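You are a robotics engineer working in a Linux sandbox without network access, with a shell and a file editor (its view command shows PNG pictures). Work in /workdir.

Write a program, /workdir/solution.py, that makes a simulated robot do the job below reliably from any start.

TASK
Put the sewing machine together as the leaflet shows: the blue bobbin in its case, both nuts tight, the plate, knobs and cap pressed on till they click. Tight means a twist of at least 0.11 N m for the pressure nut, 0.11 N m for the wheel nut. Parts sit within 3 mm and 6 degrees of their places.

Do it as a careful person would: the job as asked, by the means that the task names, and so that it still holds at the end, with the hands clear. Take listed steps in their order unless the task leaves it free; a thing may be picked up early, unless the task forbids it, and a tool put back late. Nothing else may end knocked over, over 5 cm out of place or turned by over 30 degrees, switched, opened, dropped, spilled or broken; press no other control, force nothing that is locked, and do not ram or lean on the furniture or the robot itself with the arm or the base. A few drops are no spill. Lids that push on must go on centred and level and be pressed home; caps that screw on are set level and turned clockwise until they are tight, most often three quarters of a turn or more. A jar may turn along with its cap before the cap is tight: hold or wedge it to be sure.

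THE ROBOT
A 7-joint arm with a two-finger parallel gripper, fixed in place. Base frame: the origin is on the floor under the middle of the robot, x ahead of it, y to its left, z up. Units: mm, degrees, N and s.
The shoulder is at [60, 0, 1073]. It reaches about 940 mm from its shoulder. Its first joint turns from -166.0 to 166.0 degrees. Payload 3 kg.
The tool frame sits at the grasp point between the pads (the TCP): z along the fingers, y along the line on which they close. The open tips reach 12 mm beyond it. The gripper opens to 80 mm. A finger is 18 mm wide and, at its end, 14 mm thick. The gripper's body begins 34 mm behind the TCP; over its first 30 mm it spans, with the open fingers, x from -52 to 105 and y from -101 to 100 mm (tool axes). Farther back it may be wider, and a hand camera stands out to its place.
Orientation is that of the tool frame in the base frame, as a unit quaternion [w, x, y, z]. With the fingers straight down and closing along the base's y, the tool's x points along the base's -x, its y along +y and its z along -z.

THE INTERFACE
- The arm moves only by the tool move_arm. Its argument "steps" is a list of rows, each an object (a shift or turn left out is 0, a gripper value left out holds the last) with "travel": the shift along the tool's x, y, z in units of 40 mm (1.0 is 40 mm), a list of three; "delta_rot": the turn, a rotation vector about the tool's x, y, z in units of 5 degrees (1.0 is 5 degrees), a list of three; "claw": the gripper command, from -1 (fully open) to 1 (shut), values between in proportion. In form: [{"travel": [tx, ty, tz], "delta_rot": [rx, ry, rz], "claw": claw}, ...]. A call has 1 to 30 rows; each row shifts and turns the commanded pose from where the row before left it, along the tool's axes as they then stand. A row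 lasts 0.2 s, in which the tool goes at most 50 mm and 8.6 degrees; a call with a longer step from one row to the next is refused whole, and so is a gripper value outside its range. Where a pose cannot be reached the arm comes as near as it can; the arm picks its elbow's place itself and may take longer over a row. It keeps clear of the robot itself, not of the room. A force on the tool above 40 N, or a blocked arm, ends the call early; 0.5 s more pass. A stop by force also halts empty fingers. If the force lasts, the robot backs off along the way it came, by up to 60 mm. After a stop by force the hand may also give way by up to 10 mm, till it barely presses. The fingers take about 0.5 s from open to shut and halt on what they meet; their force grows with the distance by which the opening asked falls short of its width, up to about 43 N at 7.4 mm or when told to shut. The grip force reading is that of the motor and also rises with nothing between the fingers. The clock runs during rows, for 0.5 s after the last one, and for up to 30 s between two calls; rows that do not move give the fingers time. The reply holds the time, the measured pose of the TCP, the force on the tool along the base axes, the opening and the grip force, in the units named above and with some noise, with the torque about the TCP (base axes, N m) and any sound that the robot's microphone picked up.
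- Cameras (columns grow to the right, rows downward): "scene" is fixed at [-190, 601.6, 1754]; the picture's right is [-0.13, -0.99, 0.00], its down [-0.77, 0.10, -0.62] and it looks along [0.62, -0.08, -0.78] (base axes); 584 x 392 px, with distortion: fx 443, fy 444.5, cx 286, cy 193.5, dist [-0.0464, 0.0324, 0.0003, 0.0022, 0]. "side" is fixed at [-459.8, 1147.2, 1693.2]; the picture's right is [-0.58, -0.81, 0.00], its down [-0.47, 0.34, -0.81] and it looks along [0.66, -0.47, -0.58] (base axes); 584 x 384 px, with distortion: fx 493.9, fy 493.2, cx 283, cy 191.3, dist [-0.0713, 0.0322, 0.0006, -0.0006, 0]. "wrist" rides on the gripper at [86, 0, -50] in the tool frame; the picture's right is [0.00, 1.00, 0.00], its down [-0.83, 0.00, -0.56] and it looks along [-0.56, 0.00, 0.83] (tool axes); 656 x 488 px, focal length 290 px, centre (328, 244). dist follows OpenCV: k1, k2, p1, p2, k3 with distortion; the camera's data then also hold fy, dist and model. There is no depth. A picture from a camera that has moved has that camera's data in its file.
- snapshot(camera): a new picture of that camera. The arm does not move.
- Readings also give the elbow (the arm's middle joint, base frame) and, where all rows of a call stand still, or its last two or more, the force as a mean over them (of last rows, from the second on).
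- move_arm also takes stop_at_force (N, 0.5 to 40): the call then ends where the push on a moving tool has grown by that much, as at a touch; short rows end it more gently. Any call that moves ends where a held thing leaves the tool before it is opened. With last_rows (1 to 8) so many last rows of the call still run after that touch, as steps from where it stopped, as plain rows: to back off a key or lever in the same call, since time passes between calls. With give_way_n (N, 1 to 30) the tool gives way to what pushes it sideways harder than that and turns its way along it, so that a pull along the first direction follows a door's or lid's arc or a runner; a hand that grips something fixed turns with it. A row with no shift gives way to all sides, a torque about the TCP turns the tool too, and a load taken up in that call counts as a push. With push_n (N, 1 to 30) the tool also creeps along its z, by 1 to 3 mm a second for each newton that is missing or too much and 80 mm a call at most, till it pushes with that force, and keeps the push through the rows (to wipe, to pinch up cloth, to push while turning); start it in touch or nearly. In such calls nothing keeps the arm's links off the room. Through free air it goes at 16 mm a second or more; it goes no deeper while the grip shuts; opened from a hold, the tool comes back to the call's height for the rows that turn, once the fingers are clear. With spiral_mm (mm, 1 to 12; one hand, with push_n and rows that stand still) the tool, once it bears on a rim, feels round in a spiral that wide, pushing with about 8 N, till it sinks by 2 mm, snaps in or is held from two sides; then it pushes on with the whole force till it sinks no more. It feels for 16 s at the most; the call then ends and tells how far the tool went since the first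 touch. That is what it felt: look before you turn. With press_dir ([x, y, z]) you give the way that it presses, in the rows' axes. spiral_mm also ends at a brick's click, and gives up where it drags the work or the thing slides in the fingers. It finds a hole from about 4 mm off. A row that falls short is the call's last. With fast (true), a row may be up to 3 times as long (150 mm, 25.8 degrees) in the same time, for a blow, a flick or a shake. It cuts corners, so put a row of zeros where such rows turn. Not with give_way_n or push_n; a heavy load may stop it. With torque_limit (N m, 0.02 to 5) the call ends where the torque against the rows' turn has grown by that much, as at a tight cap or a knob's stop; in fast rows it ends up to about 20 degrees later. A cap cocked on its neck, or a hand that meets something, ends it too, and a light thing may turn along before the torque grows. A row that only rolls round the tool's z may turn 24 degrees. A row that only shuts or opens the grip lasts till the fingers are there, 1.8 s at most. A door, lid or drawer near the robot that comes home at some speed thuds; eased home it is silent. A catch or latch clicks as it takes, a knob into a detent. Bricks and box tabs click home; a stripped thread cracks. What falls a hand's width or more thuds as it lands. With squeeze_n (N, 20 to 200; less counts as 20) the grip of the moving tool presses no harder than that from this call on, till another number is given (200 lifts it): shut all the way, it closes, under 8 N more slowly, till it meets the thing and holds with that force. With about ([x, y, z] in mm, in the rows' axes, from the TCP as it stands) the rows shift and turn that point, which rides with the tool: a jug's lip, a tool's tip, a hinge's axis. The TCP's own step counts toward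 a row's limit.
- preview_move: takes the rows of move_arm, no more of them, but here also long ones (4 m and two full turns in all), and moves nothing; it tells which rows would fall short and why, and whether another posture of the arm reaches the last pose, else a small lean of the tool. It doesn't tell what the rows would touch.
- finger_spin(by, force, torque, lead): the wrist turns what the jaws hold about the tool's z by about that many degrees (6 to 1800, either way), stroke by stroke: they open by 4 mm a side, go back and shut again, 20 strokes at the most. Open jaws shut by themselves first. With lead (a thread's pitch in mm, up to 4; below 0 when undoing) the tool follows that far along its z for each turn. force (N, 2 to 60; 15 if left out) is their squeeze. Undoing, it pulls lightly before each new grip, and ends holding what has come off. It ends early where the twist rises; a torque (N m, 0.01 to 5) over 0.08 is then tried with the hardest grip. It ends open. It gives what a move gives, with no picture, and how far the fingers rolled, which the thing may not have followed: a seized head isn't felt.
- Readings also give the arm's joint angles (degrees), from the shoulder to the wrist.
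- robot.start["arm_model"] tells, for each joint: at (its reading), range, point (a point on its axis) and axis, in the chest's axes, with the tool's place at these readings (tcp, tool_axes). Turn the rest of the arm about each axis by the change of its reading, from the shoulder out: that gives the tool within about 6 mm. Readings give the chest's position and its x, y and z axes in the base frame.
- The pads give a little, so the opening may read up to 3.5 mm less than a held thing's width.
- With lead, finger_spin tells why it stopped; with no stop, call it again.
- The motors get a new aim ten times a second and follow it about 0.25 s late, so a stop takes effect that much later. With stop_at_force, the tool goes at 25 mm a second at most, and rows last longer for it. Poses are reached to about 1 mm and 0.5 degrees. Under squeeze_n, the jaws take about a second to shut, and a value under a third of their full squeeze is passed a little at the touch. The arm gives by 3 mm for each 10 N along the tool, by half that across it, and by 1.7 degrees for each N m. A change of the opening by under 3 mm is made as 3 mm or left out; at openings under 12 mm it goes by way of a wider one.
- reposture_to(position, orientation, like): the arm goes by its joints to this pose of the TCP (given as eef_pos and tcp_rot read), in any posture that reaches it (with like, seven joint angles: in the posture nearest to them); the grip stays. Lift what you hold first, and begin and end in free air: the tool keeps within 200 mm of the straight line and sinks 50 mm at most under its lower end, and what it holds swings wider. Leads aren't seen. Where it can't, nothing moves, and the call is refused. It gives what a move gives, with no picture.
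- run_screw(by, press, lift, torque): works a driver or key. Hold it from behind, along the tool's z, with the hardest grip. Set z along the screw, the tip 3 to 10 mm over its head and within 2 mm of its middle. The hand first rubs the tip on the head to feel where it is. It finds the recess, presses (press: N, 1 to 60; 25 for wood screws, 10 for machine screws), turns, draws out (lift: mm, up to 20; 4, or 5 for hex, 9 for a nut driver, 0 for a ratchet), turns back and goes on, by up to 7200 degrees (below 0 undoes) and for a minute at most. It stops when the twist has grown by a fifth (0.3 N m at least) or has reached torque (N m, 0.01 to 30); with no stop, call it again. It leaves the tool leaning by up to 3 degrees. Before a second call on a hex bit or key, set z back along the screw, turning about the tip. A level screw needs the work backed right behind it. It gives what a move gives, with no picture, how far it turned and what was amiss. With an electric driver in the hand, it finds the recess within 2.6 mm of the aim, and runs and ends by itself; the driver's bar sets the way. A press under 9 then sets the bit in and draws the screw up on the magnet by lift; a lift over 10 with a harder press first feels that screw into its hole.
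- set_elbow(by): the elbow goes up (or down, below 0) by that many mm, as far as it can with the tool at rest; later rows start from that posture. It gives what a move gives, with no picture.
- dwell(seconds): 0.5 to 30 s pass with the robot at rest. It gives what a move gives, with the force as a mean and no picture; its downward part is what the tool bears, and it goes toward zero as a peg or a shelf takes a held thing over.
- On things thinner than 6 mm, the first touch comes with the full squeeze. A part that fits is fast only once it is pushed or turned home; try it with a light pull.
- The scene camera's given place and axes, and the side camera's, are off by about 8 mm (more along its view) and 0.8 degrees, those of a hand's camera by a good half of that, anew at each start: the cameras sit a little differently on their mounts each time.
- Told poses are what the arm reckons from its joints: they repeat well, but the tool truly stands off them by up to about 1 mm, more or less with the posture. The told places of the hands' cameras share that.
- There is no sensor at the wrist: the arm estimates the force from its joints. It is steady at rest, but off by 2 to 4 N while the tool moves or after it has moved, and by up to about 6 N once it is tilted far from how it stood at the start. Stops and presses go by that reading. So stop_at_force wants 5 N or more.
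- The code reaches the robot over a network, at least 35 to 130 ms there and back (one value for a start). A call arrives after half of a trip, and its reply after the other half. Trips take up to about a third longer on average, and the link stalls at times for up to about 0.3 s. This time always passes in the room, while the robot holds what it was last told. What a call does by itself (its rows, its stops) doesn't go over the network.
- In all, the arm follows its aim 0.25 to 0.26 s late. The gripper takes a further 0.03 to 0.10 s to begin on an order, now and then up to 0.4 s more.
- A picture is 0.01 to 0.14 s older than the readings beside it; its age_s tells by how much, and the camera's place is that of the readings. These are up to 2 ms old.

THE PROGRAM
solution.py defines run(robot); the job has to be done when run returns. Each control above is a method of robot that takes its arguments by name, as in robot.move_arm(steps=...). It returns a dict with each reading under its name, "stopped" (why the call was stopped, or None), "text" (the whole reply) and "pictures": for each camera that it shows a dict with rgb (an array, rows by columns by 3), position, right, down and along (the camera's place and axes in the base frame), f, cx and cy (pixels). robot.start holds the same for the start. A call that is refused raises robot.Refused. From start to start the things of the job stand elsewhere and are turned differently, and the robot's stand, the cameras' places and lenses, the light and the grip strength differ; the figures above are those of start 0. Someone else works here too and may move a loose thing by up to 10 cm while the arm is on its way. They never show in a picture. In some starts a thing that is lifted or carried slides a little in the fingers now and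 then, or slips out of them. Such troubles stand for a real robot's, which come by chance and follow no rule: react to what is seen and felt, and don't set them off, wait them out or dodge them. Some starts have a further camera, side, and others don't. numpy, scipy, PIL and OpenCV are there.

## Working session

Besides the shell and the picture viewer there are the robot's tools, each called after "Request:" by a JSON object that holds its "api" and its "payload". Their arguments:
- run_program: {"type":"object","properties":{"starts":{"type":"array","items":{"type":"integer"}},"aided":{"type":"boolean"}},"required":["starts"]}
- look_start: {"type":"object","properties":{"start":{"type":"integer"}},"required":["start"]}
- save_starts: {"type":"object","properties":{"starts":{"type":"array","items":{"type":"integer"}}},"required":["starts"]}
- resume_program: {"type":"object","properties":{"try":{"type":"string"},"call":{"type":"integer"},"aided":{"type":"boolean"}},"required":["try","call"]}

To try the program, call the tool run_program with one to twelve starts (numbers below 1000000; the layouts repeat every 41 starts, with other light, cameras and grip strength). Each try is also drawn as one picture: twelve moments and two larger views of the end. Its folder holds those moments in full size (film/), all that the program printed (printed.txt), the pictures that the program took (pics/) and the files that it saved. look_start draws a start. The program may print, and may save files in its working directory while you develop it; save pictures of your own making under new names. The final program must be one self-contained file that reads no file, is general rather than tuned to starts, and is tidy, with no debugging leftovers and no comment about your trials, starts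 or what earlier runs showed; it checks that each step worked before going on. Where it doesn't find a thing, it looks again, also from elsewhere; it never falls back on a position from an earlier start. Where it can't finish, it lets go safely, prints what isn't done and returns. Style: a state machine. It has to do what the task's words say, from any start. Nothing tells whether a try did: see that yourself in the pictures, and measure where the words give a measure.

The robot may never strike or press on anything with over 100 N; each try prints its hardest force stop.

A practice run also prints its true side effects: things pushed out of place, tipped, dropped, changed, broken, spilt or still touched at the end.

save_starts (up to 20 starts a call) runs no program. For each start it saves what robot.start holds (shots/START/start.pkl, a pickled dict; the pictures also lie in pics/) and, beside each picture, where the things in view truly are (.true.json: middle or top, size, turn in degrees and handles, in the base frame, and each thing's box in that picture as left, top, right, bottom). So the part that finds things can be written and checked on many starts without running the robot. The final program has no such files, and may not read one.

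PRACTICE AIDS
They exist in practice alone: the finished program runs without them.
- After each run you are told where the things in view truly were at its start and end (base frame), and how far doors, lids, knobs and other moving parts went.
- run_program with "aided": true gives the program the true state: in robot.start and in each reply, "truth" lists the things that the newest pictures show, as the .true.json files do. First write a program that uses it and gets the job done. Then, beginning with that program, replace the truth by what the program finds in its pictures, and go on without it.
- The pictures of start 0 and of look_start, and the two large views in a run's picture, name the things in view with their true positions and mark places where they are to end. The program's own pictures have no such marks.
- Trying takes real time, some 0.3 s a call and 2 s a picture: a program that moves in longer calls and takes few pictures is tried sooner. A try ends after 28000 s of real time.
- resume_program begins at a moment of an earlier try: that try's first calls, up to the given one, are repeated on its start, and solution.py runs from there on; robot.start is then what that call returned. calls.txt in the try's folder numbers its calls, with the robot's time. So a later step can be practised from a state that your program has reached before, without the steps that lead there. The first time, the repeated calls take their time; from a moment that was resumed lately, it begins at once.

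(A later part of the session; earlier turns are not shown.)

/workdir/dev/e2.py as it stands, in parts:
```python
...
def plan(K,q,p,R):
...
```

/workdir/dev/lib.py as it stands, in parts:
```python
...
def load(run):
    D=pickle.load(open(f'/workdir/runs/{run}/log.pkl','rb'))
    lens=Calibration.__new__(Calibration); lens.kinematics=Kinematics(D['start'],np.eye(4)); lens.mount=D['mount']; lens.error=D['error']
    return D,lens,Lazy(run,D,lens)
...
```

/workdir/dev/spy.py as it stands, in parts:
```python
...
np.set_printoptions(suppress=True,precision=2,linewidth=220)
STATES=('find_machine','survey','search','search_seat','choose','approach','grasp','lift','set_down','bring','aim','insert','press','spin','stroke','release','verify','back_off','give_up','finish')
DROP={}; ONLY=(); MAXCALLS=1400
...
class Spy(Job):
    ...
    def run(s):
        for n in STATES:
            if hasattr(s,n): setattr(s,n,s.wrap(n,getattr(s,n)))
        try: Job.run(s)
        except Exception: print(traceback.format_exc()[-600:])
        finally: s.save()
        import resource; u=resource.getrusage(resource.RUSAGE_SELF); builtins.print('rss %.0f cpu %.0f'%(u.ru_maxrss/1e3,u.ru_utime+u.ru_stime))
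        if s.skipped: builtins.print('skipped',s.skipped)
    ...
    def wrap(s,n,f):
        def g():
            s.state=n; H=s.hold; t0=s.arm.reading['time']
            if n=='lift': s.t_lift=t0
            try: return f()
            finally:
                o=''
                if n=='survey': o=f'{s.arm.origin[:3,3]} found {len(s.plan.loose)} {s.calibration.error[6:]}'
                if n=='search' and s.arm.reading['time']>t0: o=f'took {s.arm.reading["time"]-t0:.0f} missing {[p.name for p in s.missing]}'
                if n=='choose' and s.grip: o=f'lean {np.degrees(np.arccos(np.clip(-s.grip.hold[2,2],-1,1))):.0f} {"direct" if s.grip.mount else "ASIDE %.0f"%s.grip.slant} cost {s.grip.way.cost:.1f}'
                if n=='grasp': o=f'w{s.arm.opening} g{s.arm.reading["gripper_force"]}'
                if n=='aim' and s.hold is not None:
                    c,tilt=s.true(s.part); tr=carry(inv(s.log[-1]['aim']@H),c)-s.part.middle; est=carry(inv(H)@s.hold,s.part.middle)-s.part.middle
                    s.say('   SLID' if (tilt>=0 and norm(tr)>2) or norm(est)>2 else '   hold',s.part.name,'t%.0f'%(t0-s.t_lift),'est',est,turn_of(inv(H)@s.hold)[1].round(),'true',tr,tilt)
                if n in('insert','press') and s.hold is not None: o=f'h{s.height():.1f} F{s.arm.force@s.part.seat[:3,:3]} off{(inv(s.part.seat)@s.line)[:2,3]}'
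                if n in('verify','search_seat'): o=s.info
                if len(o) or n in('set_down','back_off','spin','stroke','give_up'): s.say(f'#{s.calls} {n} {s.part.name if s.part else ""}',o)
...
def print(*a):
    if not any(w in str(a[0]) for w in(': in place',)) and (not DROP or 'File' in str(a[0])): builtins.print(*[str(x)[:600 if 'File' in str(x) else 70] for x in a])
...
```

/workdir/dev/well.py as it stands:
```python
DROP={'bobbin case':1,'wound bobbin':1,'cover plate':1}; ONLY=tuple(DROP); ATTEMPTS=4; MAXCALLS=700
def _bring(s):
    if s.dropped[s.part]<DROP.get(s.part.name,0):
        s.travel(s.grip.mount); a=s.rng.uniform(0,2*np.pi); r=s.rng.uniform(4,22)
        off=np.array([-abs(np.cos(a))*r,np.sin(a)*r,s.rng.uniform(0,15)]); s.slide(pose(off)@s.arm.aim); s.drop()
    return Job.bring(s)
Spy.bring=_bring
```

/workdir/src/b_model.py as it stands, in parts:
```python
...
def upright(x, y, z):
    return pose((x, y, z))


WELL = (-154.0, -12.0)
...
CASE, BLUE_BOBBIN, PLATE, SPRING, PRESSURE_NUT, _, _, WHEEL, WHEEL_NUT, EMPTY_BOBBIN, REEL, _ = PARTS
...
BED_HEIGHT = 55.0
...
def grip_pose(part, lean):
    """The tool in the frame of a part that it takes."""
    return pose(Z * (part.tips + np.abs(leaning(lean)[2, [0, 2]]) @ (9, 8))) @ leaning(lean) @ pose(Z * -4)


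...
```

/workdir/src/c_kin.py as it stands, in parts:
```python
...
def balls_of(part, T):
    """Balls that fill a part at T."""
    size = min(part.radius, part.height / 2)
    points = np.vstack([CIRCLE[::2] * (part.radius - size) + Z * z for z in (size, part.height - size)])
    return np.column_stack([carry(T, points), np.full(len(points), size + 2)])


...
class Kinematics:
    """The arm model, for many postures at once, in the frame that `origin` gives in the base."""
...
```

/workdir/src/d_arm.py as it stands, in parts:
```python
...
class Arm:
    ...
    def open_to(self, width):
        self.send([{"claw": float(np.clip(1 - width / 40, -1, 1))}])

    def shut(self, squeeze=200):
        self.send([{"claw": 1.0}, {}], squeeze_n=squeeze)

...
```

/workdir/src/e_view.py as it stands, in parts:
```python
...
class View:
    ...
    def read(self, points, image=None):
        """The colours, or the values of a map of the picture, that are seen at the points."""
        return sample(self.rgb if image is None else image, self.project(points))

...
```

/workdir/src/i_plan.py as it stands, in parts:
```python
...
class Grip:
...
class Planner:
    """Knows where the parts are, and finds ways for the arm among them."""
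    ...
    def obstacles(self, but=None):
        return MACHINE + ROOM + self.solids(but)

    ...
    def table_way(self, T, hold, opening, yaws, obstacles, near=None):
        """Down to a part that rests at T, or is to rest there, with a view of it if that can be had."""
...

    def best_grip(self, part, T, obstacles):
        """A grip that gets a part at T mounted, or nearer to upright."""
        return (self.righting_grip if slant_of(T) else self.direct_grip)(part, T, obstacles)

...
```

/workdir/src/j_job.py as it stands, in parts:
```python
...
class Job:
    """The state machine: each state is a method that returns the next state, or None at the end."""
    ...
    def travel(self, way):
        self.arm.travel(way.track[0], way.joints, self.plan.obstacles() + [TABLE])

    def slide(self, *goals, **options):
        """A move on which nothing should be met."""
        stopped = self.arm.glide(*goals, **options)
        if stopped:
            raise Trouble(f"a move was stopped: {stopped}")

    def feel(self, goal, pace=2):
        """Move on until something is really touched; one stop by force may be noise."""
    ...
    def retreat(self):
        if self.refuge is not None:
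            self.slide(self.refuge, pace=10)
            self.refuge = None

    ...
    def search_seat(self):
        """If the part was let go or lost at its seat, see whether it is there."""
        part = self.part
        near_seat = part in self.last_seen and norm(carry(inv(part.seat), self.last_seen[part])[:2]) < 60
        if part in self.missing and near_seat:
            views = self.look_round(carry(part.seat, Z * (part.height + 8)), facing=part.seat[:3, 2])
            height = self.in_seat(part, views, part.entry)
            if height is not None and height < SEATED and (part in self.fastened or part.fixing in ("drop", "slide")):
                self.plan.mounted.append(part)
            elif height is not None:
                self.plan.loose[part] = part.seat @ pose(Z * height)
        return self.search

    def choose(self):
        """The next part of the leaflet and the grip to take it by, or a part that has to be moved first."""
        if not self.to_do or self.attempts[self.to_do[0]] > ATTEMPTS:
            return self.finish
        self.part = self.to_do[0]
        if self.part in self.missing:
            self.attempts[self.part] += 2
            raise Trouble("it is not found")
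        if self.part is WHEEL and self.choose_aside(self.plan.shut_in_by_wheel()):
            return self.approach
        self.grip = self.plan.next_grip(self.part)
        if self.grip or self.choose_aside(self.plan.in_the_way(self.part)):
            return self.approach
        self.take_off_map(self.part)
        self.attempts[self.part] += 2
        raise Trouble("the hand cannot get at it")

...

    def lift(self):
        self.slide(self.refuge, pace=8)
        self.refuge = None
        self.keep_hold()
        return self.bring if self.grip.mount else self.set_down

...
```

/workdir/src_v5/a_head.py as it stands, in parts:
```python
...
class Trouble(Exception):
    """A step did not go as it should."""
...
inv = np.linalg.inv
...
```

View /tmp/c1.png

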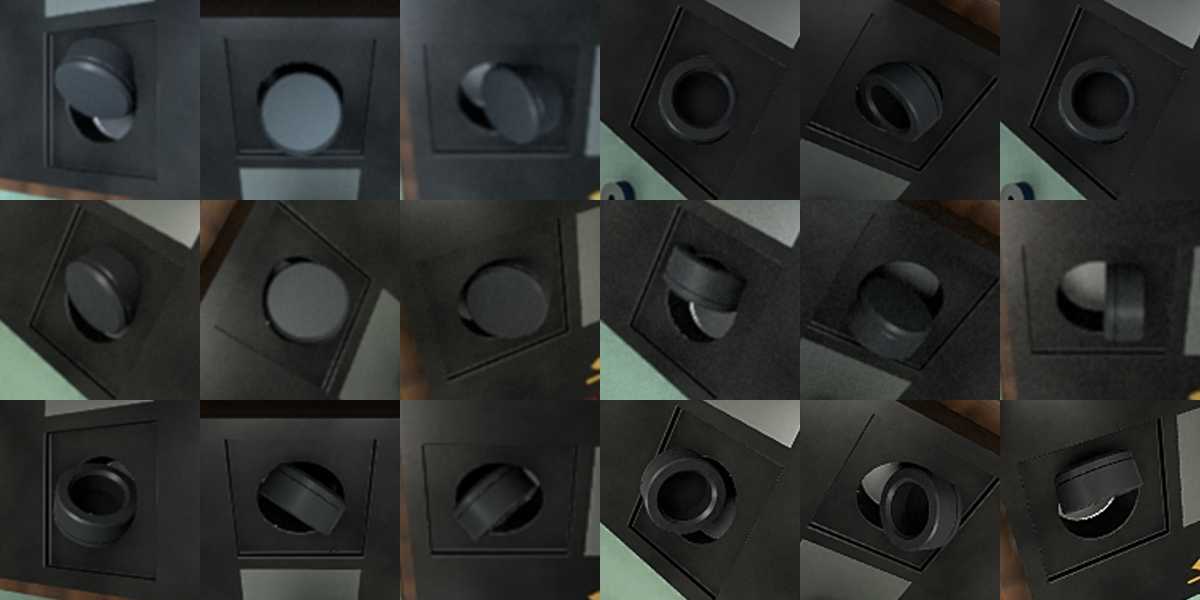

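```bash
cd /workdir; python3 - <<'E'
def sub(f,a,b):
    p='src/'+f; s=open(p).read(); assert s.count(a)==1,(f,a,s.count(a)); open(p,'w').write(s.replace(a,b))
sub('i_plan.py','''    def best_grip(self, part, T, obstacles):''','''    def well_grip(self, part, shift):
        """A wide grip across the well, just over the bed and `shift` along the machine from its middle, or None."""
        T = upright(WELL[0] + shift, WELL[1], BED_HEIGHT + 0.8 - part.tips)
        for lean in (0, -5, -10, -15, -20):
            hold = inv(grip_pose(part, lean))
            way = self.table_way(T, hold, 80, (180,), self.obstacles(part))
            if way:
                return Grip(way, hold, part.width, 80)
        return None

    def best_grip(self, part, T, obstacles):''')
sub('j_job.py','''            self.attempts[self.part] += 2
            raise Trouble("it is not found")
''','''            self.attempts[self.part] += 2
            if self.part.fixing == "drop":
                return self.grope
            raise Trouble("it is not found")
''')
sub('j_job.py','''    def lift(self):
''','''    def grope(self):
        """Pinch across the well for a part that is seen nowhere else: it may be stuck in the well's mouth."""
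        for grip in filter(None, (self.plan.well_grip(self.part, shift) for shift in (0, -14, 12))):
            self.travel(grip.way)
            self.arm.open_to(grip.opening)
            self.refuge, above, goal = grip.way.track
            self.last_seen[self.part] = goal[:3, 3]
            self.slide(above, pace=15)
            self.feel(goal, pace=5)
            self.arm.shut()
            self.retreat()
            if self.arm.opening > 5:
                grip.width = self.arm.opening + 1
                self.grip, self.hold, self.caught = grip, grip.hold, False
                self.arm.load = balls_of(self.part, self.hold)
                return self.set_down
        raise Trouble("it is not found")

    def lift(self):
''')
sub('j_job.py','self.last_seen[part])[:2]) < 60','self.last_seen[part])[:2]) < 100')
E
sed -i "s/'grasp','lift'/'grasp','grope','lift'/; s/if n=='grasp': o=/if n in('grasp','grope'): o=/; s/traceback.format_exc()\[-600:\]/traceback.format_exc()[-250:]/" dev/spy.py
sed -i 's/ATTEMPTS=4; MAXCALLS=700/MAXCALLS=1100/' dev/well.py
cat >> dev/well.py <<'E'
Spy.finish=Job.finish
E
python3 - <<'E'
exec(open('/workdir/dev/lib.py').read())
for run in('039_start1','039_start3','039_start9'):
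    D,lens,V=load(run)
    class A: pass
    arm=A(); arm.kinematics=Kinematics(D['start'],D['origin']); arm.joints=np.array([10,20,0,90,0,90,0.]); plan=Planner(arm)
    for p in(CASE,BLUE_BOBBIN):
        print(run,p.name,[g and (round(np.degrees(np.arccos(-g.hold[2,2]))),g.way.track[-1][:3,3].round(1)) for g in (plan.well_grip(p,s) for s in(0,-14,12))])
E
sh dev/mk.sh dev/spy.py dev/well.py
```

```text
039_start1 bobbin case [(10, array([-154.7,  -12. ,   69.2])), (0, array([-168. ,  -12. ,   67.8])), (20, array([-143.4,  -12. ,   70.2]))]
039_start1 wound bobbin [(10, array([-154.7,  -12. ,   69.2])), (0, array([-168. ,  -12. ,   67.8])), (20, array([-143.4,  -12. ,   70.2]))]
039_start3 bobbin case [(10, array([-154.7,  -12. ,   69.2])), (0, array([-168. ,  -12. ,   67.8])), (20, array([-143.4,  -12. ,   70.2]))]
039_start3 wound bobbin [(10, array([-154.7,  -12. ,   69.2])), (0, array([-168. ,  -12. ,   67.8])), (20, array([-143.4,  -12. ,   70.2]))]
039_start9 bobbin case [(10, array([-154.7,  -12. ,   69.2])), (0, array([-168. ,  -12. ,   67.8])), (20, array([-143.4,  -12. ,   70.2]))]
039_start9 wound bobbin [(10, array([-154.7,  -12. ,   69.2])), (0, array([-168. ,  -12. ,   67.8])), (20, array([-143.4,  -12. ,   70.2]))]
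```

Request:
{"api": "run_program", "payload": {"starts": [1,3,5,6,7,9], "aided": true}}

```text
start 1: the program ran to its end; ended at 1103 s after 587 calls; force stops 0; side effects: none; picture: runs/040_start1/film.png
truly, at the start (base frame, mm): bobbin case middle [345.0, 381.0, 738.0], turned -127.0 degrees; wound bobbin middle [370.0, 590.0, 736.0], turned 156.0 degrees; presser spring middle [278.0, 668.0, 740.0], turned 91.0 degrees; hand wheel middle [843.0, 118.0, 748.0], turned -38.0 degrees; thread reel middle [650.0, -33.0, 752.0], turned 141.0 degrees; empty bobbin middle [268.0, 467.0, 736.0], turned 41.0 degrees; cover plate middle [232.0, 629.0, 738.0], turned 53.0 degrees; pressure nut middle [225.0, 718.0, 737.0], turned 31.0 degrees; tension knob middle [578.0, 168.0, 740.0], turned -57.0 degrees; stitch knob middle [405.0, 226.0, 741.0], turned 99.0 degrees; wheel nut middle [670.0, 94.0, 738.0], turned 120.0 degrees; reel cap middle [802.0, 253.0, 737.0], turned 154.0 degrees
truly, at the end (base frame, mm): bobbin case middle [428.0, 510.0, 773.0], turned -58.0 degrees; wound bobbin middle [370.0, 590.0, 736.0], turned 156.0 degrees; presser spring middle [278.0, 668.0, 740.0], turned 91.0 degrees; hand wheel middle [843.0, 118.0, 748.0], turned -38.0 degrees; thread reel middle [650.0, -33.0, 752.0], turned 141.0 degrees; empty bobbin middle [268.0, 467.0, 736.0], turned 41.0 degrees; cover plate middle [232.0, 629.0, 738.0], turned 53.0 degrees; pressure nut middle [225.0, 718.0, 737.0], turned 31.0 degrees; tension knob middle [578.0, 168.0, 740.0], turned -57.0 degrees; stitch knob middle [405.0, 226.0, 741.0], turned 99.0 degrees; wheel nut middle [670.0, 94.0, 738.0], turned 120.0 degrees; reel cap middle [802.0,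 253.0, 737.0], turned 154.0 degrees; sewing machine middle [544.0, 410.0, 872.0], turned -45.0 degrees
rss 392 cpu 248

start 3: the program ran to its end; ended at 666 s after 378 calls; force stops 0; side effects: none; picture: runs/040_start3/film.png
truly, at the start (base frame, mm): bobbin case middle [244.0, 542.0, 738.0], turned 1.0 degrees; wound bobbin middle [252.0, 834.0, 736.0], turned -106.0 degrees; presser spring middle [365.0, 404.0, 740.0], turned -1.0 degrees; hand wheel middle [746.0, 434.0, 748.0], turned 172.0 degrees; thread reel middle [132.0, 601.0, 752.0], turned -80.0 degrees; empty bobbin middle [190.0, 568.0, 736.0], turned 99.0 degrees; cover plate middle [89.0, 780.0, 738.0], turned -163.0 degrees; pressure nut middle [210.0, 773.0, 737.0], turned -165.0 degrees; tension knob middle [518.0, 364.0, 740.0], turned -97.0 degrees; stitch knob middle [290.0, 477.0, 741.0], turned 7.0 degrees; wheel nut middle [498.0, 253.0, 738.0], turned 147.0 degrees; reel cap middle [426.0, 397.0, 737.0], turned 86.0 degrees
truly, at the end (base frame, mm): bobbin case middle [288.0, 722.0, 780.0], turned -54.0 degrees; wound bobbin middle [252.0, 834.0, 736.0], turned -106.0 degrees; presser spring middle [365.0, 404.0, 740.0], turned -1.0 degrees; hand wheel middle [746.0, 434.0, 748.0], turned 172.0 degrees; thread reel middle [132.0, 601.0, 752.0], turned -80.0 degrees; empty bobbin middle [190.0, 568.0, 736.0], turned 99.0 degrees; cover plate middle [89.0, 780.0, 738.0], turned -163.0 degrees; pressure nut middle [210.0, 773.0, 737.0], turned -165.0 degrees; tension knob middle [518.0, 364.0, 740.0], turned -97.0 degrees; stitch knob middle [290.0, 477.0, 741.0], turned 7.0 degrees; wheel nut middle [498.0, 253.0, 738.0], turned 147.0 degrees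; reel cap middle [426.0, 397.0, 737.0], turned 86.0 degrees; sewing machine middle [403.0, 622.0, 872.0], turned -45.0 degrees
rss 326 cpu 165

start 5: the program ran to its end; ended at 1496 s after 854 calls; force stops 0; side effects: none; picture: runs/040_start5/film.png
truly, at the start (base frame, mm): bobbin case middle [278.0, 824.0, 738.0], turned -41.0 degrees; wound bobbin middle [264.0, 535.0, 736.0], turned 56.0 degrees; presser spring middle [212.0, 591.0, 740.0], turned -161.0 degrees; hand wheel middle [843.0, 374.0, 748.0], turned -39.0 degrees; thread reel middle [371.0, 428.0, 752.0], turned 46.0 degrees; empty bobbin middle [334.0, 749.0, 736.0], turned 77.0 degrees; cover plate middle [249.0, 665.0, 738.0], turned 20.0 degrees; pressure nut middle [345.0, 700.0, 737.0], turned -145.0 degrees; tension knob middle [381.0, 501.0, 740.0], turned 171.0 degrees; stitch knob middle [451.0, 400.0, 741.0], turned 158.0 degrees; wheel nut middle [648.0, 222.0, 738.0], turned 107.0 degrees; reel cap middle [723.0, 348.0, 737.0], turned -108.0 degrees
truly, at the end (base frame, mm): bobbin case middle [311.0, 568.0, 738.0], turned 147.0 degrees; wound bobbin middle [303.0, 537.0, 741.0], turned -179.0 degrees; presser spring middle [212.0, 591.0, 740.0], turned -161.0 degrees; hand wheel middle [843.0, 374.0, 748.0], turned -39.0 degrees; thread reel middle [371.0, 428.0, 752.0], turned 46.0 degrees; empty bobbin middle [334.0, 749.0, 736.0], turned 77.0 degrees; cover plate middle [249.0, 665.0, 738.0], turned 20.0 degrees; pressure nut middle [345.0, 700.0, 737.0], turned -145.0 degrees; tension knob middle [381.0, 501.0, 740.0], turned 171.0 degrees; stitch knob middle [451.0, 400.0, 741.0], turned 158.0 degrees; wheel nut middle [725.0, 276.0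, 738.0], turned 116.0 degrees; reel cap middle [723.0, 348.0, 737.0], turned -108.0 degrees; sewing machine middle [544.0, 552.0, 872.0], turned -45.0 degrees
rss 379 cpu 279

start 6: the program ran to its end; ended at 1207 s after 721 calls; force stops 2, the hardest at 40 N; side effects: none; picture: runs/040_start6/film.png
truly, at the start (base frame, mm): bobbin case middle [223.0, 501.0, 738.0], turned -30.0 degrees; wound bobbin middle [295.0, 476.0, 736.0], turned -56.0 degrees; presser spring middle [304.0, 797.0, 740.0], turned -61.0 degrees; hand wheel middle [741.0, 302.0, 748.0], turned -77.0 degrees; thread reel middle [700.0, 48.0, 752.0], turned 82.0 degrees; empty bobbin middle [112.0, 608.0, 736.0], turned 75.0 degrees; cover plate middle [222.0, 628.0, 738.0], turned -101.0 degrees; pressure nut middle [310.0, 411.0, 737.0], turned 18.0 degrees; tension knob middle [218.0, 429.0, 740.0], turned 125.0 degrees; stitch knob middle [454.0, 232.0, 741.0], turned 103.0 degrees; wheel nut middle [604.0, 194.0, 738.0], turned 81.0 degrees; reel cap middle [384.0, 262.0, 737.0], turned 146.0 degrees
truly, at the end (base frame, mm): bobbin case middle [357.0, 582.0, 773.0], turned -122.0 degrees; wound bobbin middle [357.0, 582.0, 781.0], turned -163.0 degrees; presser spring middle [304.0, 797.0, 740.0], turned -61.0 degrees; hand wheel middle [741.0, 302.0, 748.0], turned -77.0 degrees; thread reel middle [700.0, 48.0, 752.0], turned 82.0 degrees; empty bobbin middle [112.0, 608.0, 736.0], turned 75.0 degrees; cover plate middle [222.0, 628.0, 738.0], turned -101.0 degrees; pressure nut middle [310.0, 411.0, 737.0], turned 18.0 degrees; tension knob middle [218.0, 429.0, 740.0], turned 125.0 degrees; stitch knob middle [454.0, 232.0, 741.0], turned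 103.0 degrees; wheel nut middle [604.0, 194.0, 738.0], turned 81.0 degrees; reel cap middle [384.0, 262.0, 737.0], turned 146.0 degrees; sewing machine middle [474.0, 481.0, 872.0], turned -45.0 degrees
rss 389 cpu 221

start 7: the program ran to its end; ended at 795 s after 504 calls; force stops 0; side effects: none; picture: runs/040_start7/film.png
truly, at the start (base frame, mm): bobbin case middle [343.0, 330.0, 738.0], turned -63.0 degrees; wound bobbin middle [316.0, 605.0, 736.0], turned 152.0 degrees; presser spring middle [397.0, 441.0, 740.0], turned -57.0 degrees; hand wheel middle [777.0, 42.0, 748.0], turned 52.0 degrees; thread reel middle [331.0, 400.0, 752.0], turned -156.0 degrees; empty bobbin middle [368.0, 618.0, 736.0], turned 154.0 degrees; cover plate middle [452.0, 313.0, 738.0], turned 119.0 degrees; pressure nut middle [395.0, 377.0, 737.0], turned 101.0 degrees; tension knob middle [554.0, 245.0, 740.0], turned 73.0 degrees; stitch knob middle [634.0, 111.0, 741.0], turned 113.0 degrees; wheel nut middle [818.0, 174.0, 738.0], turned -153.0 degrees; reel cap middle [617.0, 191.0, 737.0], turned -112.0 degrees
truly, at the end (base frame, mm): bobbin case middle [499.0, 509.0, 773.0], turned -106.0 degrees; wound bobbin middle [499.0, 510.0, 775.0], turned 106.0 degrees; presser spring middle [397.0, 441.0, 740.0], turned -57.0 degrees; hand wheel middle [777.0, 42.0, 748.0], turned 52.0 degrees; thread reel middle [331.0, 400.0, 752.0], turned -156.0 degrees; empty bobbin middle [368.0, 618.0, 736.0], turned 154.0 degrees; cover plate middle [499.0, 510.0, 790.0], turned -45.0 degrees; pressure nut middle [395.0, 377.0, 737.0], turned 101.0 degrees; tension knob middle [554.0, 245.0, 740.0], turned 73.0 degrees; stitch knob middle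 [634.0, 111.0, 741.0], turned 113.0 degrees; wheel nut middle [818.0, 174.0, 738.0], turned -153.0 degrees; reel cap middle [617.0, 191.0, 737.0], turned -112.0 degrees; sewing machine middle [615.0, 410.0, 872.0], turned -45.0 degrees
rss 346 cpu 141

start 9: the program ran to its end; ended at 1614 s after 970 calls; force stops 0; side effects: none; picture: runs/040_start9/film.png
truly, at the start (base frame, mm): bobbin case middle [583.0, 436.0, 738.0], turned -144.0 degrees; wound bobbin middle [541.0, 256.0, 736.0], turned -89.0 degrees; presser spring middle [617.0, 110.0, 740.0], turned 149.0 degrees; hand wheel middle [895.0, -282.0, 748.0], turned 143.0 degrees; thread reel middle [560.0, -266.0, 752.0], turned -130.0 degrees; empty bobbin middle [824.0, 342.0, 736.0], turned 3.0 degrees; cover plate middle [697.0, 418.0, 738.0], turned -95.0 degrees; pressure nut middle [594.0, -81.0, 737.0], turned 94.0 degrees; tension knob middle [637.0, 173.0, 740.0], turned -43.0 degrees; stitch knob middle [574.0, 175.0, 741.0], turned 160.0 degrees; wheel nut middle [576.0, 64.0, 738.0], turned 119.0 degrees; reel cap middle [658.0, -263.0, 737.0], turned 87.0 degrees
truly, at the end (base frame, mm): bobbin case middle [611.0, 293.0, 738.0], turned -85.0 degrees; wound bobbin middle [611.0, 293.0, 747.0], turned -45.0 degrees; presser spring middle [617.0, 110.0, 740.0], turned 149.0 degrees; hand wheel middle [895.0, -282.0, 748.0], turned 143.0 degrees; thread reel middle [560.0, -266.0, 752.0], turned -130.0 degrees; empty bobbin middle [824.0, 342.0, 736.0], turned 3.0 degrees; cover plate middle [697.0, 418.0, 738.0], turned -95.0 degrees; pressure nut middle [594.0, -81.0, 737.0], turned 94.0 degrees; tension knob middle [637.0, 173.0, 740.0], turned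 -43.0 degrees; stitch knob middle [574.0, 175.0, 741.0], turned 160.0 degrees; wheel nut middle [576.0, 64.0, 738.0], turned 119.0 degrees; reel cap middle [658.0, -263.0, 737.0], turned 87.0 degrees; sewing machine middle [775.0, 55.0, 872.0], turned -90.0 degrees
rss 380 cpu 268
```

```bash
cd /workdir; for r in 1 3 5; do echo "== $r"; grep -v -E "suspect|   hold|back_off| survey" runs/040_start$r/spy.txt | cut -c1-135 | sed 's/  */ /g' | head -48; done
```

```text
== 1
#32 choose bobbin case lean 10 direct cost 0.6
#42 grasp bobbin case w33.3 g32.5
 FORCED DROP bobbin case at [-160. -10. 129.] tilt 0
 TROUBLE bring forced drop 93.8 
 !moved bobbin case [-121. -162. 8.] -> [-153. -12. 50.] tilt 150 in search_seat
#64 search_seat bobbin case [ 0.84 0.38 12.09] 0.29 3v true [0.63 0.34 6.77] 150
 EXAMINED cover plate 3 v r6 0.19 [149. 48. 63.] 0 true [-376. -66. 8.] 0
 EXAMINED bobbin case 3 v r5 0.17 [185. 48. 72.] 90 true [-153. -12. 50.] 150
 EXAMINED bobbin case 3 v r6 0.11 [138. 71. 72.] 90 true [-153. -12. 50.] 150
 EXAMINED bobbin case 3 v r5 0.23 [143. 71. 72.] 90 true [-153. -12. 50.] 150
#179 search bobbin case took 226 missing ['bobbin case']
#179 choose bobbin case lean 10 direct cost 0.6
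#200 grope bobbin case w0.0 g17.1
 TROUBLE grope it is not found 374.9 
 !moved bobbin case [-153. -12. 50.] -> [-153. -12. 43.] tilt 180 in search_seat
#213 search_seat bobbin case [1.1 0.4 3.71] 0.33 3v true [ 0.63 0.34 -0.23] 180
#267 search bobbin case took 93 missing ['bobbin case']
#267 choose bobbin case lean 10 direct cost 0.6
#289 grope bobbin case w0.0 g17.4
 TROUBLE grope it is not found 534.4 
#302 search_seat bobbin case [1.1 0.76 3.72] 0.33 3v true [ 0.63 0.34 -0.23] 180
#354 search bobbin case took 91 missing ['bobbin case']
#354 choose bobbin case lean 10 direct cost 0.6
#376 grope bobbin case w0.0 g25.6
 TROUBLE grope it is not found 693.1 
#389 search_seat bobbin case [ 0.54 -0.21 3.11] 0.33 3v true [ 0.63 0.34 -0.23] 180
#444 search bobbin case took 101 missing ['bobbin case']
#444 choose bobbin case lean 10 direct cost 0.6
#466 grope bobbin case w0.0 g24.7
 TROUBLE grope it is not found 861.0 
#479 search_seat bobbin case [0.79 0.86 3.4 ] 0.34 3v true [ 0.63 0.34 -0.23] 180
 EXAMINED cover plate 3 v r5 0.18 [149. 48. 63.] 0 true [-376. -66. 8.] 0
 EXAMINED cover plate 3 v r5 0.19 [147. 49. 63.] 0 true [-376. -66. 8.] 0
 EXAMINED bobbin case 3 v r5 0.12 [138. 71. 72.] 90 true [-153. -12. 43.] 180
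#584 search bobbin case took 215 missing ['bobbin case']
#584 choose bobbin case lean 10 direct cost 0.6
== 3
#27 choose bobbin case lean 10 direct cost 0.9
#36 grasp bobbin case w32.9 g32.2
 FORCED DROP bobbin case at [-159. -9. 128.] tilt 0
 TROUBLE bring forced drop 81.6 
 !moved bobbin case [ -57. -170. 7.] -> [-156. -12. 51.] tilt 46 in search_seat
#55 search_seat bobbin case [ 0.1 -1.06 1.56] 0.34 2v true [-1.52 -0.31 8.49] 46
 EXAMINED bobbin case 3 v r6 0.12 [ 324. -194. 8.] 0 true [-156. -12. 51.] 46
#114 search bobbin case took 97 missing ['bobbin case']
#114 choose bobbin case lean 10 direct cost 0.9
 SLIP bobbin case carried 144.6..145.4 s at [-154. -12. 90.]
 #122 grope move_arm stopped in row 3: the held thing left the tool; the commanded pose is now the measured one {'stopped in row 3':
#122 grope bobbin case w0.0 g23.8
 TROUBLE grope a move was stopped: stopped in row 3: the held thing left the tool; the commanded pose is now the measured one 214.9 
 !moved bobbin case [-156. -12. 51.] -> [-155. -12. 49.] tilt 33 in search_seat
#132 search_seat bobbin case [-0.94 0.4 7.94] 0.33 2v true [-0.82 0.4 6.49] 33
#179 search bobbin case took 78 missing ['bobbin case']
#179 choose bobbin case lean 10 direct cost 0.9
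 SLIP bobbin case carried 259.9..261.1 s at [-155. -12. 97.]
 #187 grope move_arm stopped in row 4: the held thing left the tool; the commanded pose is now the measured one {'stopped in row 4':
#187 grope bobbin case w0.0 g25.2
 TROUBLE grope a move was stopped: stopped in row 4: the held thing left the tool; the commanded pose is now the measured one 330.6 
#197 search_seat bobbin case [-1. 0.06 7.74] 0.34 2v true [-0.82 0.4 6.49] 34
#244 search bobbin case took 78 missing ['bobbin case']
#244 choose bobbin case lean 10 direct cost 0.9
 SLIP bobbin case carried 374.0..375.2 s at [-154. -12. 96.]
 #252 grope move_arm stopped in row 4: the held thing left the tool; the commanded pose is now the measured one {'stopped in row 4':
#252 grope bobbin case w0.0 g25.5
 TROUBLE grope a move was stopped: stopped in row 4: the held thing left the tool; the commanded pose is now the measured one 444.7 
#262 search_seat bobbin case [-0.94 1.9 1.12] 0.35 2v true [-0.11 2.52 7.49] 37
#309 search bobbin case took 77 missing ['bobbin case']
#309 choose bobbin case lean 10 direct cost 0.9
 SLIP bobbin case carried 488.8..489.8 s at [-154. -12. 87.]
 #317 grope move_arm stopped in row 3: the held thing left the tool; the commanded pose is now the measured one {'stopped in row 3':
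#317 grope bobbin case w0.0 g25.2
 TROUBLE grope a move was stopped: stopped in row 3: the held thing left the tool; the commanded pose is now the measured one 559.3 
#327 search_seat bobbin case [-0.66 0.08 0.94] 0.34 2v true [0.6 0.4 6.49] 34
#374 search bobbin case took 77 missing ['bobbin case']
#374 choose bobbin case lean 10 direct cost 0.9
== 5
#33 choose bobbin case lean 30 ASIDE 0 cost 0.8
#44 grasp bobbin case w33.4 g32.8
#50 set_down bobbin case 
 !moved bobbin case [-382. 4. 7.] -> [-381. -67. 7.] tilt 0 in search
 EXAMINED bobbin case 3 v r17 0.61 [-381. -66. 8.] 0 true [-381. -67. 7.] 0
#75 search bobbin case took 50 missing []
#75 choose bobbin case lean 10 direct cost 0.5
#84 grasp bobbin case w33.1 g32.9
 FORCED DROP bobbin case at [-168. -13. 116.] tilt 0
 TROUBLE bring forced drop 174.0 
 !moved bobbin case [-381. -67. 7.] -> [-145. -12. 52.] tilt 127 in search_seat
#104 search_seat bobbin case [-0.84 -0.1 13.5 ] 0.24 3v true [ 8.57 -0.02 9.62] 127
#159 search bobbin case took 97 missing ['bobbin case']
#159 choose bobbin case lean 10 direct cost 0.5
#168 grope bobbin case w32.3 g33.1
#177 set_down bobbin case 
 !moved bobbin case [-145. -12. 52.] -> [ 147. -153. 7.] tilt 180 in search
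 EXAMINED bobbin case 3 v r17 0.52 [ 147. -153. 8.] 180 true [ 147. -153. 7.] 180
#204 search bobbin case took 48 missing []
#204 choose bobbin case lean 150 ASIDE 100 cost 1.4
#213 grasp bobbin case w33.8 g33.5
#222 set_down bobbin case 
 !moved bobbin case [ 147. -153. 7.] -> [ 388. -177. 17.] tilt 90 in search
 !moved wheel nut [ 305. -159. 7.] -> [321. -67. 7.] tilt 0 in search
 EXAMINED bobbin case 3 v r12 0.47 [ 388. -177. 18.] 90 true [ 388. -177. 17.] 90
#247 search bobbin case took 48 missing []
#247 choose bobbin case lean 60 ASIDE 10 cost 0.3
#256 grasp bobbin case w33.8 g32.9
#265 set_down bobbin case 
 !moved bobbin case [ 388. -177. 17.] -> [ 382. -173. 7.] tilt 0 in search
 EXAMINED bobbin case 3 v r18 0.52 [ 381. -174. 8.] 0 true [ 382. -173. 7.] 0
#290 search bobbin case took 44 missing []
#290 choose bobbin case lean 10 direct cost 0.8
#300 grasp bobbin case w33.1 g32.9
#310 insert bobbin case h11.2 F[ 1.13 -0.28 2. ] off[0. 0.]
#321 verify bobbin case [ 0.38 -0.22 -0.08] 0.46 2v true [ 0.08 -0.03 -0.38] 0
#321 choose wound bobbin lean 10 direct cost 0.8
#332 grasp wound bobbin w19.4 g33.0
 FORCED DROP wound bobbin at [-171. -16. 122.] tilt 0
 TROUBLE bring forced drop 603.9 
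 !moved wound bobbin [-188. -210. 5.] -> [-154. -12. 51.] tilt 117 in search_seat
#353 search_seat wound bobbin [-1.46 0.1 0.5 ] 0.38 3v true [ 0.08 -0.03 6.67] 117
 EXAMINED wound bobbin 3 v r15 0.09 [314. -66. 11.] 90 true [-154. -12. 51.] 117
 EXAMINED wound bobbin 3 v r10 0.08 [315. -67. 11.] 90 true [-154. -12. 51.] 117
#429 search wound bobbin took 130 missing ['wound bobbin']
#429 choose wound bobbin lean 10 direct cost 0.8
#451 grope wound bobbin w0.0 g18.2
 TROUBLE grope it is not found 798.3 
```

```bash
cd /workdir; f(){ grep -v -E "suspect|   hold|back_off| survey|choose|EXAMINED|search bob|search wou|TROUBLE bring|TROUBLE grope it is not|left the tool; the commanded pose is now the measured one \{" runs/040_start$1/spy.txt | cut -c1-125 | sed 's/  */ /g'; }; echo == 5; f 5 | tail -n +22 | head -20; for r in 6 7 9; do echo "== $r"; f $r | head -44; done
```

```text
== 5
 FORCED DROP wound bobbin at [-171. -16. 122.] tilt 0
 !moved wound bobbin [-188. -210. 5.] -> [-154. -12. 51.] tilt 117 in search_seat
#353 search_seat wound bobbin [-1.46 0.1 0.5 ] 0.38 3v true [ 0.08 -0.03 6.67] 117
#451 grope wound bobbin w0.0 g18.2
 !moved wound bobbin [-154. -12. 51.] -> [-155. -11. 49.] tilt 103 in search_seat
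#464 search_seat wound bobbin [-0.65 0.18 7.4 ] 0.38 3v true [-1.34 1.38 4.67] 103
#561 grope wound bobbin w10.6 g33.1
#568 set_down wound bobbin 
 !moved bobbin case [-155. -11. 42.] -> [-179. -154. 7.] tilt 180 in search
 !moved wound bobbin [-155. -11. 49.] -> [-162. -181. 10.] tilt 90 in search
#599 grasp wound bobbin w25.8 g0.6
 TROUBLE grasp the fingers met something on their way to it 1048.2 (0.61, array([0. , 0. , 2.1]), 110)
#600 search_seat wound bobbin [-0.65 0.18 7.4 ] 0.38 3v true [-1.34 1.38 4.67] 103
#724 grope wound bobbin w0.0 g25.4
#737 search_seat wound bobbin [ 0.66 0.06 -3.9 ] 0.27 3v true [ -7.53 -169.04 -34.33] 90
== 6
#42 grasp bobbin case w33.6 g41.5
 FORCED DROP bobbin case at [-159. -12. 119.] tilt 0
 !moved bobbin case [-193. -163. 7.] -> [-158. -11. 50.] tilt 38 in search_seat
#65 search_seat bobbin case [-1.4 -1.7 2. ] 0.28 3v true [-4.12 0.94 7.57] 38
#142 grope bobbin case w32.1 g41.3
#149 set_down bobbin case 
 !moved bobbin case [-158. -11. 50.] -> [-244. -178. 7.] tilt 0 in search
#182 grasp bobbin case w33.0 g41.4
#189 insert bobbin case h11.3 F[1.27 0. 3. ] off[0. 0.]
#200 verify bobbin case [ 0.18 0.16 -0.18] 0.46 2v true [ 0.83 0.24 -0.43] 0
#210 grasp wound bobbin w19.5 g41.2
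 FORCED DROP wound bobbin at [-161. -8. 124.] tilt 0
 !moved wound bobbin [-124. -130. 5.] -> [-153. -12. 51.] tilt 58 in search_seat
#233 search_seat wound bobbin [ 1.13 0.06 -1.73] 0.40 3v true [0.83 0.24 6.62] 58
 #293 grope move_arm stopped in row 2: the force on the tool passed its limit at 40 N (the readings are from after the sto
#308 grope wound bobbin w0.0 g32.3
#322 search_seat wound bobbin [-0.94 -0.76 -0.16] 0.41 3v true [-1.29 0.94 5.62] 59
#425 grope wound bobbin w0.0 g31.6
 !moved wound bobbin [-155. -11. 50.] -> [-155. -12. 50.] tilt 49 in search_seat
#439 search_seat wound bobbin [0.16 1.4 5.6 ] 0.36 3v true [-1.29 -0.47 5.62] 49
 #515 grope move_arm stopped in row 1: the force on the tool passed its limit at 40 N (the readings are from after the sto
#516 grope wound bobbin w0.0 g0.0
#530 search_seat wound bobbin [-1.74 -0.84 -0.08] 0.38 3v true [-1.29 0.94 5.62] 48
#621 grope wound bobbin w0.0 g32.0
#635 search_seat wound bobbin [-1.48 -0.24 -0.92] 0.39 3v true [-1.29 0.94 5.62] 49
== 7
#46 grasp bobbin case w33.9 g27.9
 FORCED DROP bobbin case at [-174. -3. 122.] tilt 0
 !moved bobbin case [-137. -249. 8.] -> [-154. -13. 52.] tilt 90 in search_seat
#68 search_seat bobbin case [-0.22 0.08 13.82] 0.31 3v true [ 0.14 -0.66 9.07] 90
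#149 grope bobbin case w15.4 g28.0
#155 set_down bobbin case 
 !moved bobbin case [-154. -13. 52.] -> [-280. -158. 17.] tilt 90 in search
#189 grasp bobbin case w33.9 g28.3
#198 set_down bobbin case 
 !moved bobbin case [-280. -158. 17.] -> [-280. -157. 8.] tilt 0 in search
#232 grasp bobbin case w33.6 g28.0
#239 insert bobbin case h11.6 F[1.13 1.13 0.3 ] off[0. 0.]
#250 verify bobbin case [ 1.13 -0.24 -0.13] 0.49 2v true [ 0.14 -0.66 0.07] 0
#261 grasp wound bobbin w19.5 g28.0
 FORCED DROP wound bobbin at [-176. -20. 115.] tilt 0
 !moved wound bobbin [-350. -73. 6.] -> [-174. -20. 59.] tilt 12 in search_seat
#281 search_seat wound bobbin [ 1.64 -0.76 -0.02] 0.34 3v true [-19.66 -7.72 14.12] 12
#356 grasp wound bobbin w19.8 g28.4
 SLID wound bobbin t3 est [-0. 0. -0.29] -0.0 true [-0.85 -0.05 -2.88] 12
#362 insert wound bobbin h8.9 F[0.64 2.05 0. ] off[0. 0.]
#373 verify wound bobbin [0.16 0.1 0. ] 0.69 2v true [0.14 0.76 0.12] 0
#384 grasp cover plate w25.6 g28.2
 FORCED DROP cover plate at [-162. -16. 116.] tilt 0
 !moved cover plate [ -48. -184. 8.] -> [-162. -16. 63.] tilt 0 in search_seat
#408 search_seat cover plate [ 0.66 -0.22 -1.72] 0.33 3v true [-7.64 -4.19 2.87] 0
#469 search cover plate took 95 missing []
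#479 grasp cover plate w25.6 g28.0
 SLID cover plate t3 est [-0. 0. -2.69] -0.0 true [-0.85 -0.05 -3.13] 0
#486 insert cover plate h1.4 F[ 0.21 2.33 -0.4 ] off[0. 0.]
 #487 press move_arm snap {}
#488 press cover plate h-0.4 F[0.42 1.56 0.2 ] off[0. 0.]
#499 verify cover plate [-0.06 0.22 -0.11] 0.70 2v true [ 0.14 0.76 -0.13] 0
== 9
#41 grasp bobbin case w33.4 g29.0
 FORCED DROP bobbin case at [-158. -2. 123.] tilt 0
 !moved bobbin case [-383. -192. 8.] -> [-155. -15. 53.] tilt 89 in search_seat
#61 search_seat bobbin case [-0.94 1.8 2.33] 0.28 3v true [-0.78 -3.45 10.53] 89
#134 grope bobbin case w15.2 g28.9
#141 set_down bobbin case 
 !moved bobbin case [-155. -15. 53.] -> [-234. -148. 18.] tilt 90 in search
#176 grasp bobbin case w34.2 g28.9
#185 set_down bobbin case 
 !moved bobbin case [-234. -148. 18.] -> [-261. -160. 8.] tilt 0 in search
#222 grasp bobbin case w33.8 g29.1
#229 insert bobbin case h11.5 F[-1.3 0.5 2.5] off[0. 0.]
#240 verify bobbin case [0.78 0.16 0.45] 0.52 2v true [0.22 0.55 0.53] 0
#250 grasp wound bobbin w19.4 g28.3
 FORCED DROP wound bobbin at [-167. -28. 114.] tilt 0
 !moved wound bobbin [-203. -233. 6.] -> [-167. -27. 58.] tilt 0 in search_seat
#272 search_seat wound bobbin [ 1.96 0.6 -0.3 ] 0.34 3v true [-12.77 -15.46 13.58] 0
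#360 grasp wound bobbin w19.7 g29.0
 SLIP wound bobbin carried 1.9..3.3 s at [-156. -12. 111.]
 !moved wound bobbin [-167. -27. 58.] -> [-154. -11. 49.] tilt 90 in search_seat
#376 search_seat wound bobbin [-0.16 -0.7 5.65] 0.38 3v true [0.22 0.55 4.58] 90
#528 grope wound bobbin w10.8 g29.6
#535 set_down wound bobbin 
 !moved bobbin case [-154. -11. 43.] -> [-240. -164. 8.] tilt 0 in search
 !moved wound bobbin [-154. -11. 49.] -> [-240. -164. 17.] tilt 90 in search
#706 grope wound bobbin w0.0 g21.2
#719 search_seat wound bobbin [-0.38 0.24 -3.08] 0.28 3v true [ -85.63 -151.53 -27.42] 90
#832 grope wound bobbin w0.0 g22.4
#845 search_seat wound bobbin [-0.06 0.4 -3.18] 0.27 3v true [ -85.63 -151.53 -27.42] 90
```

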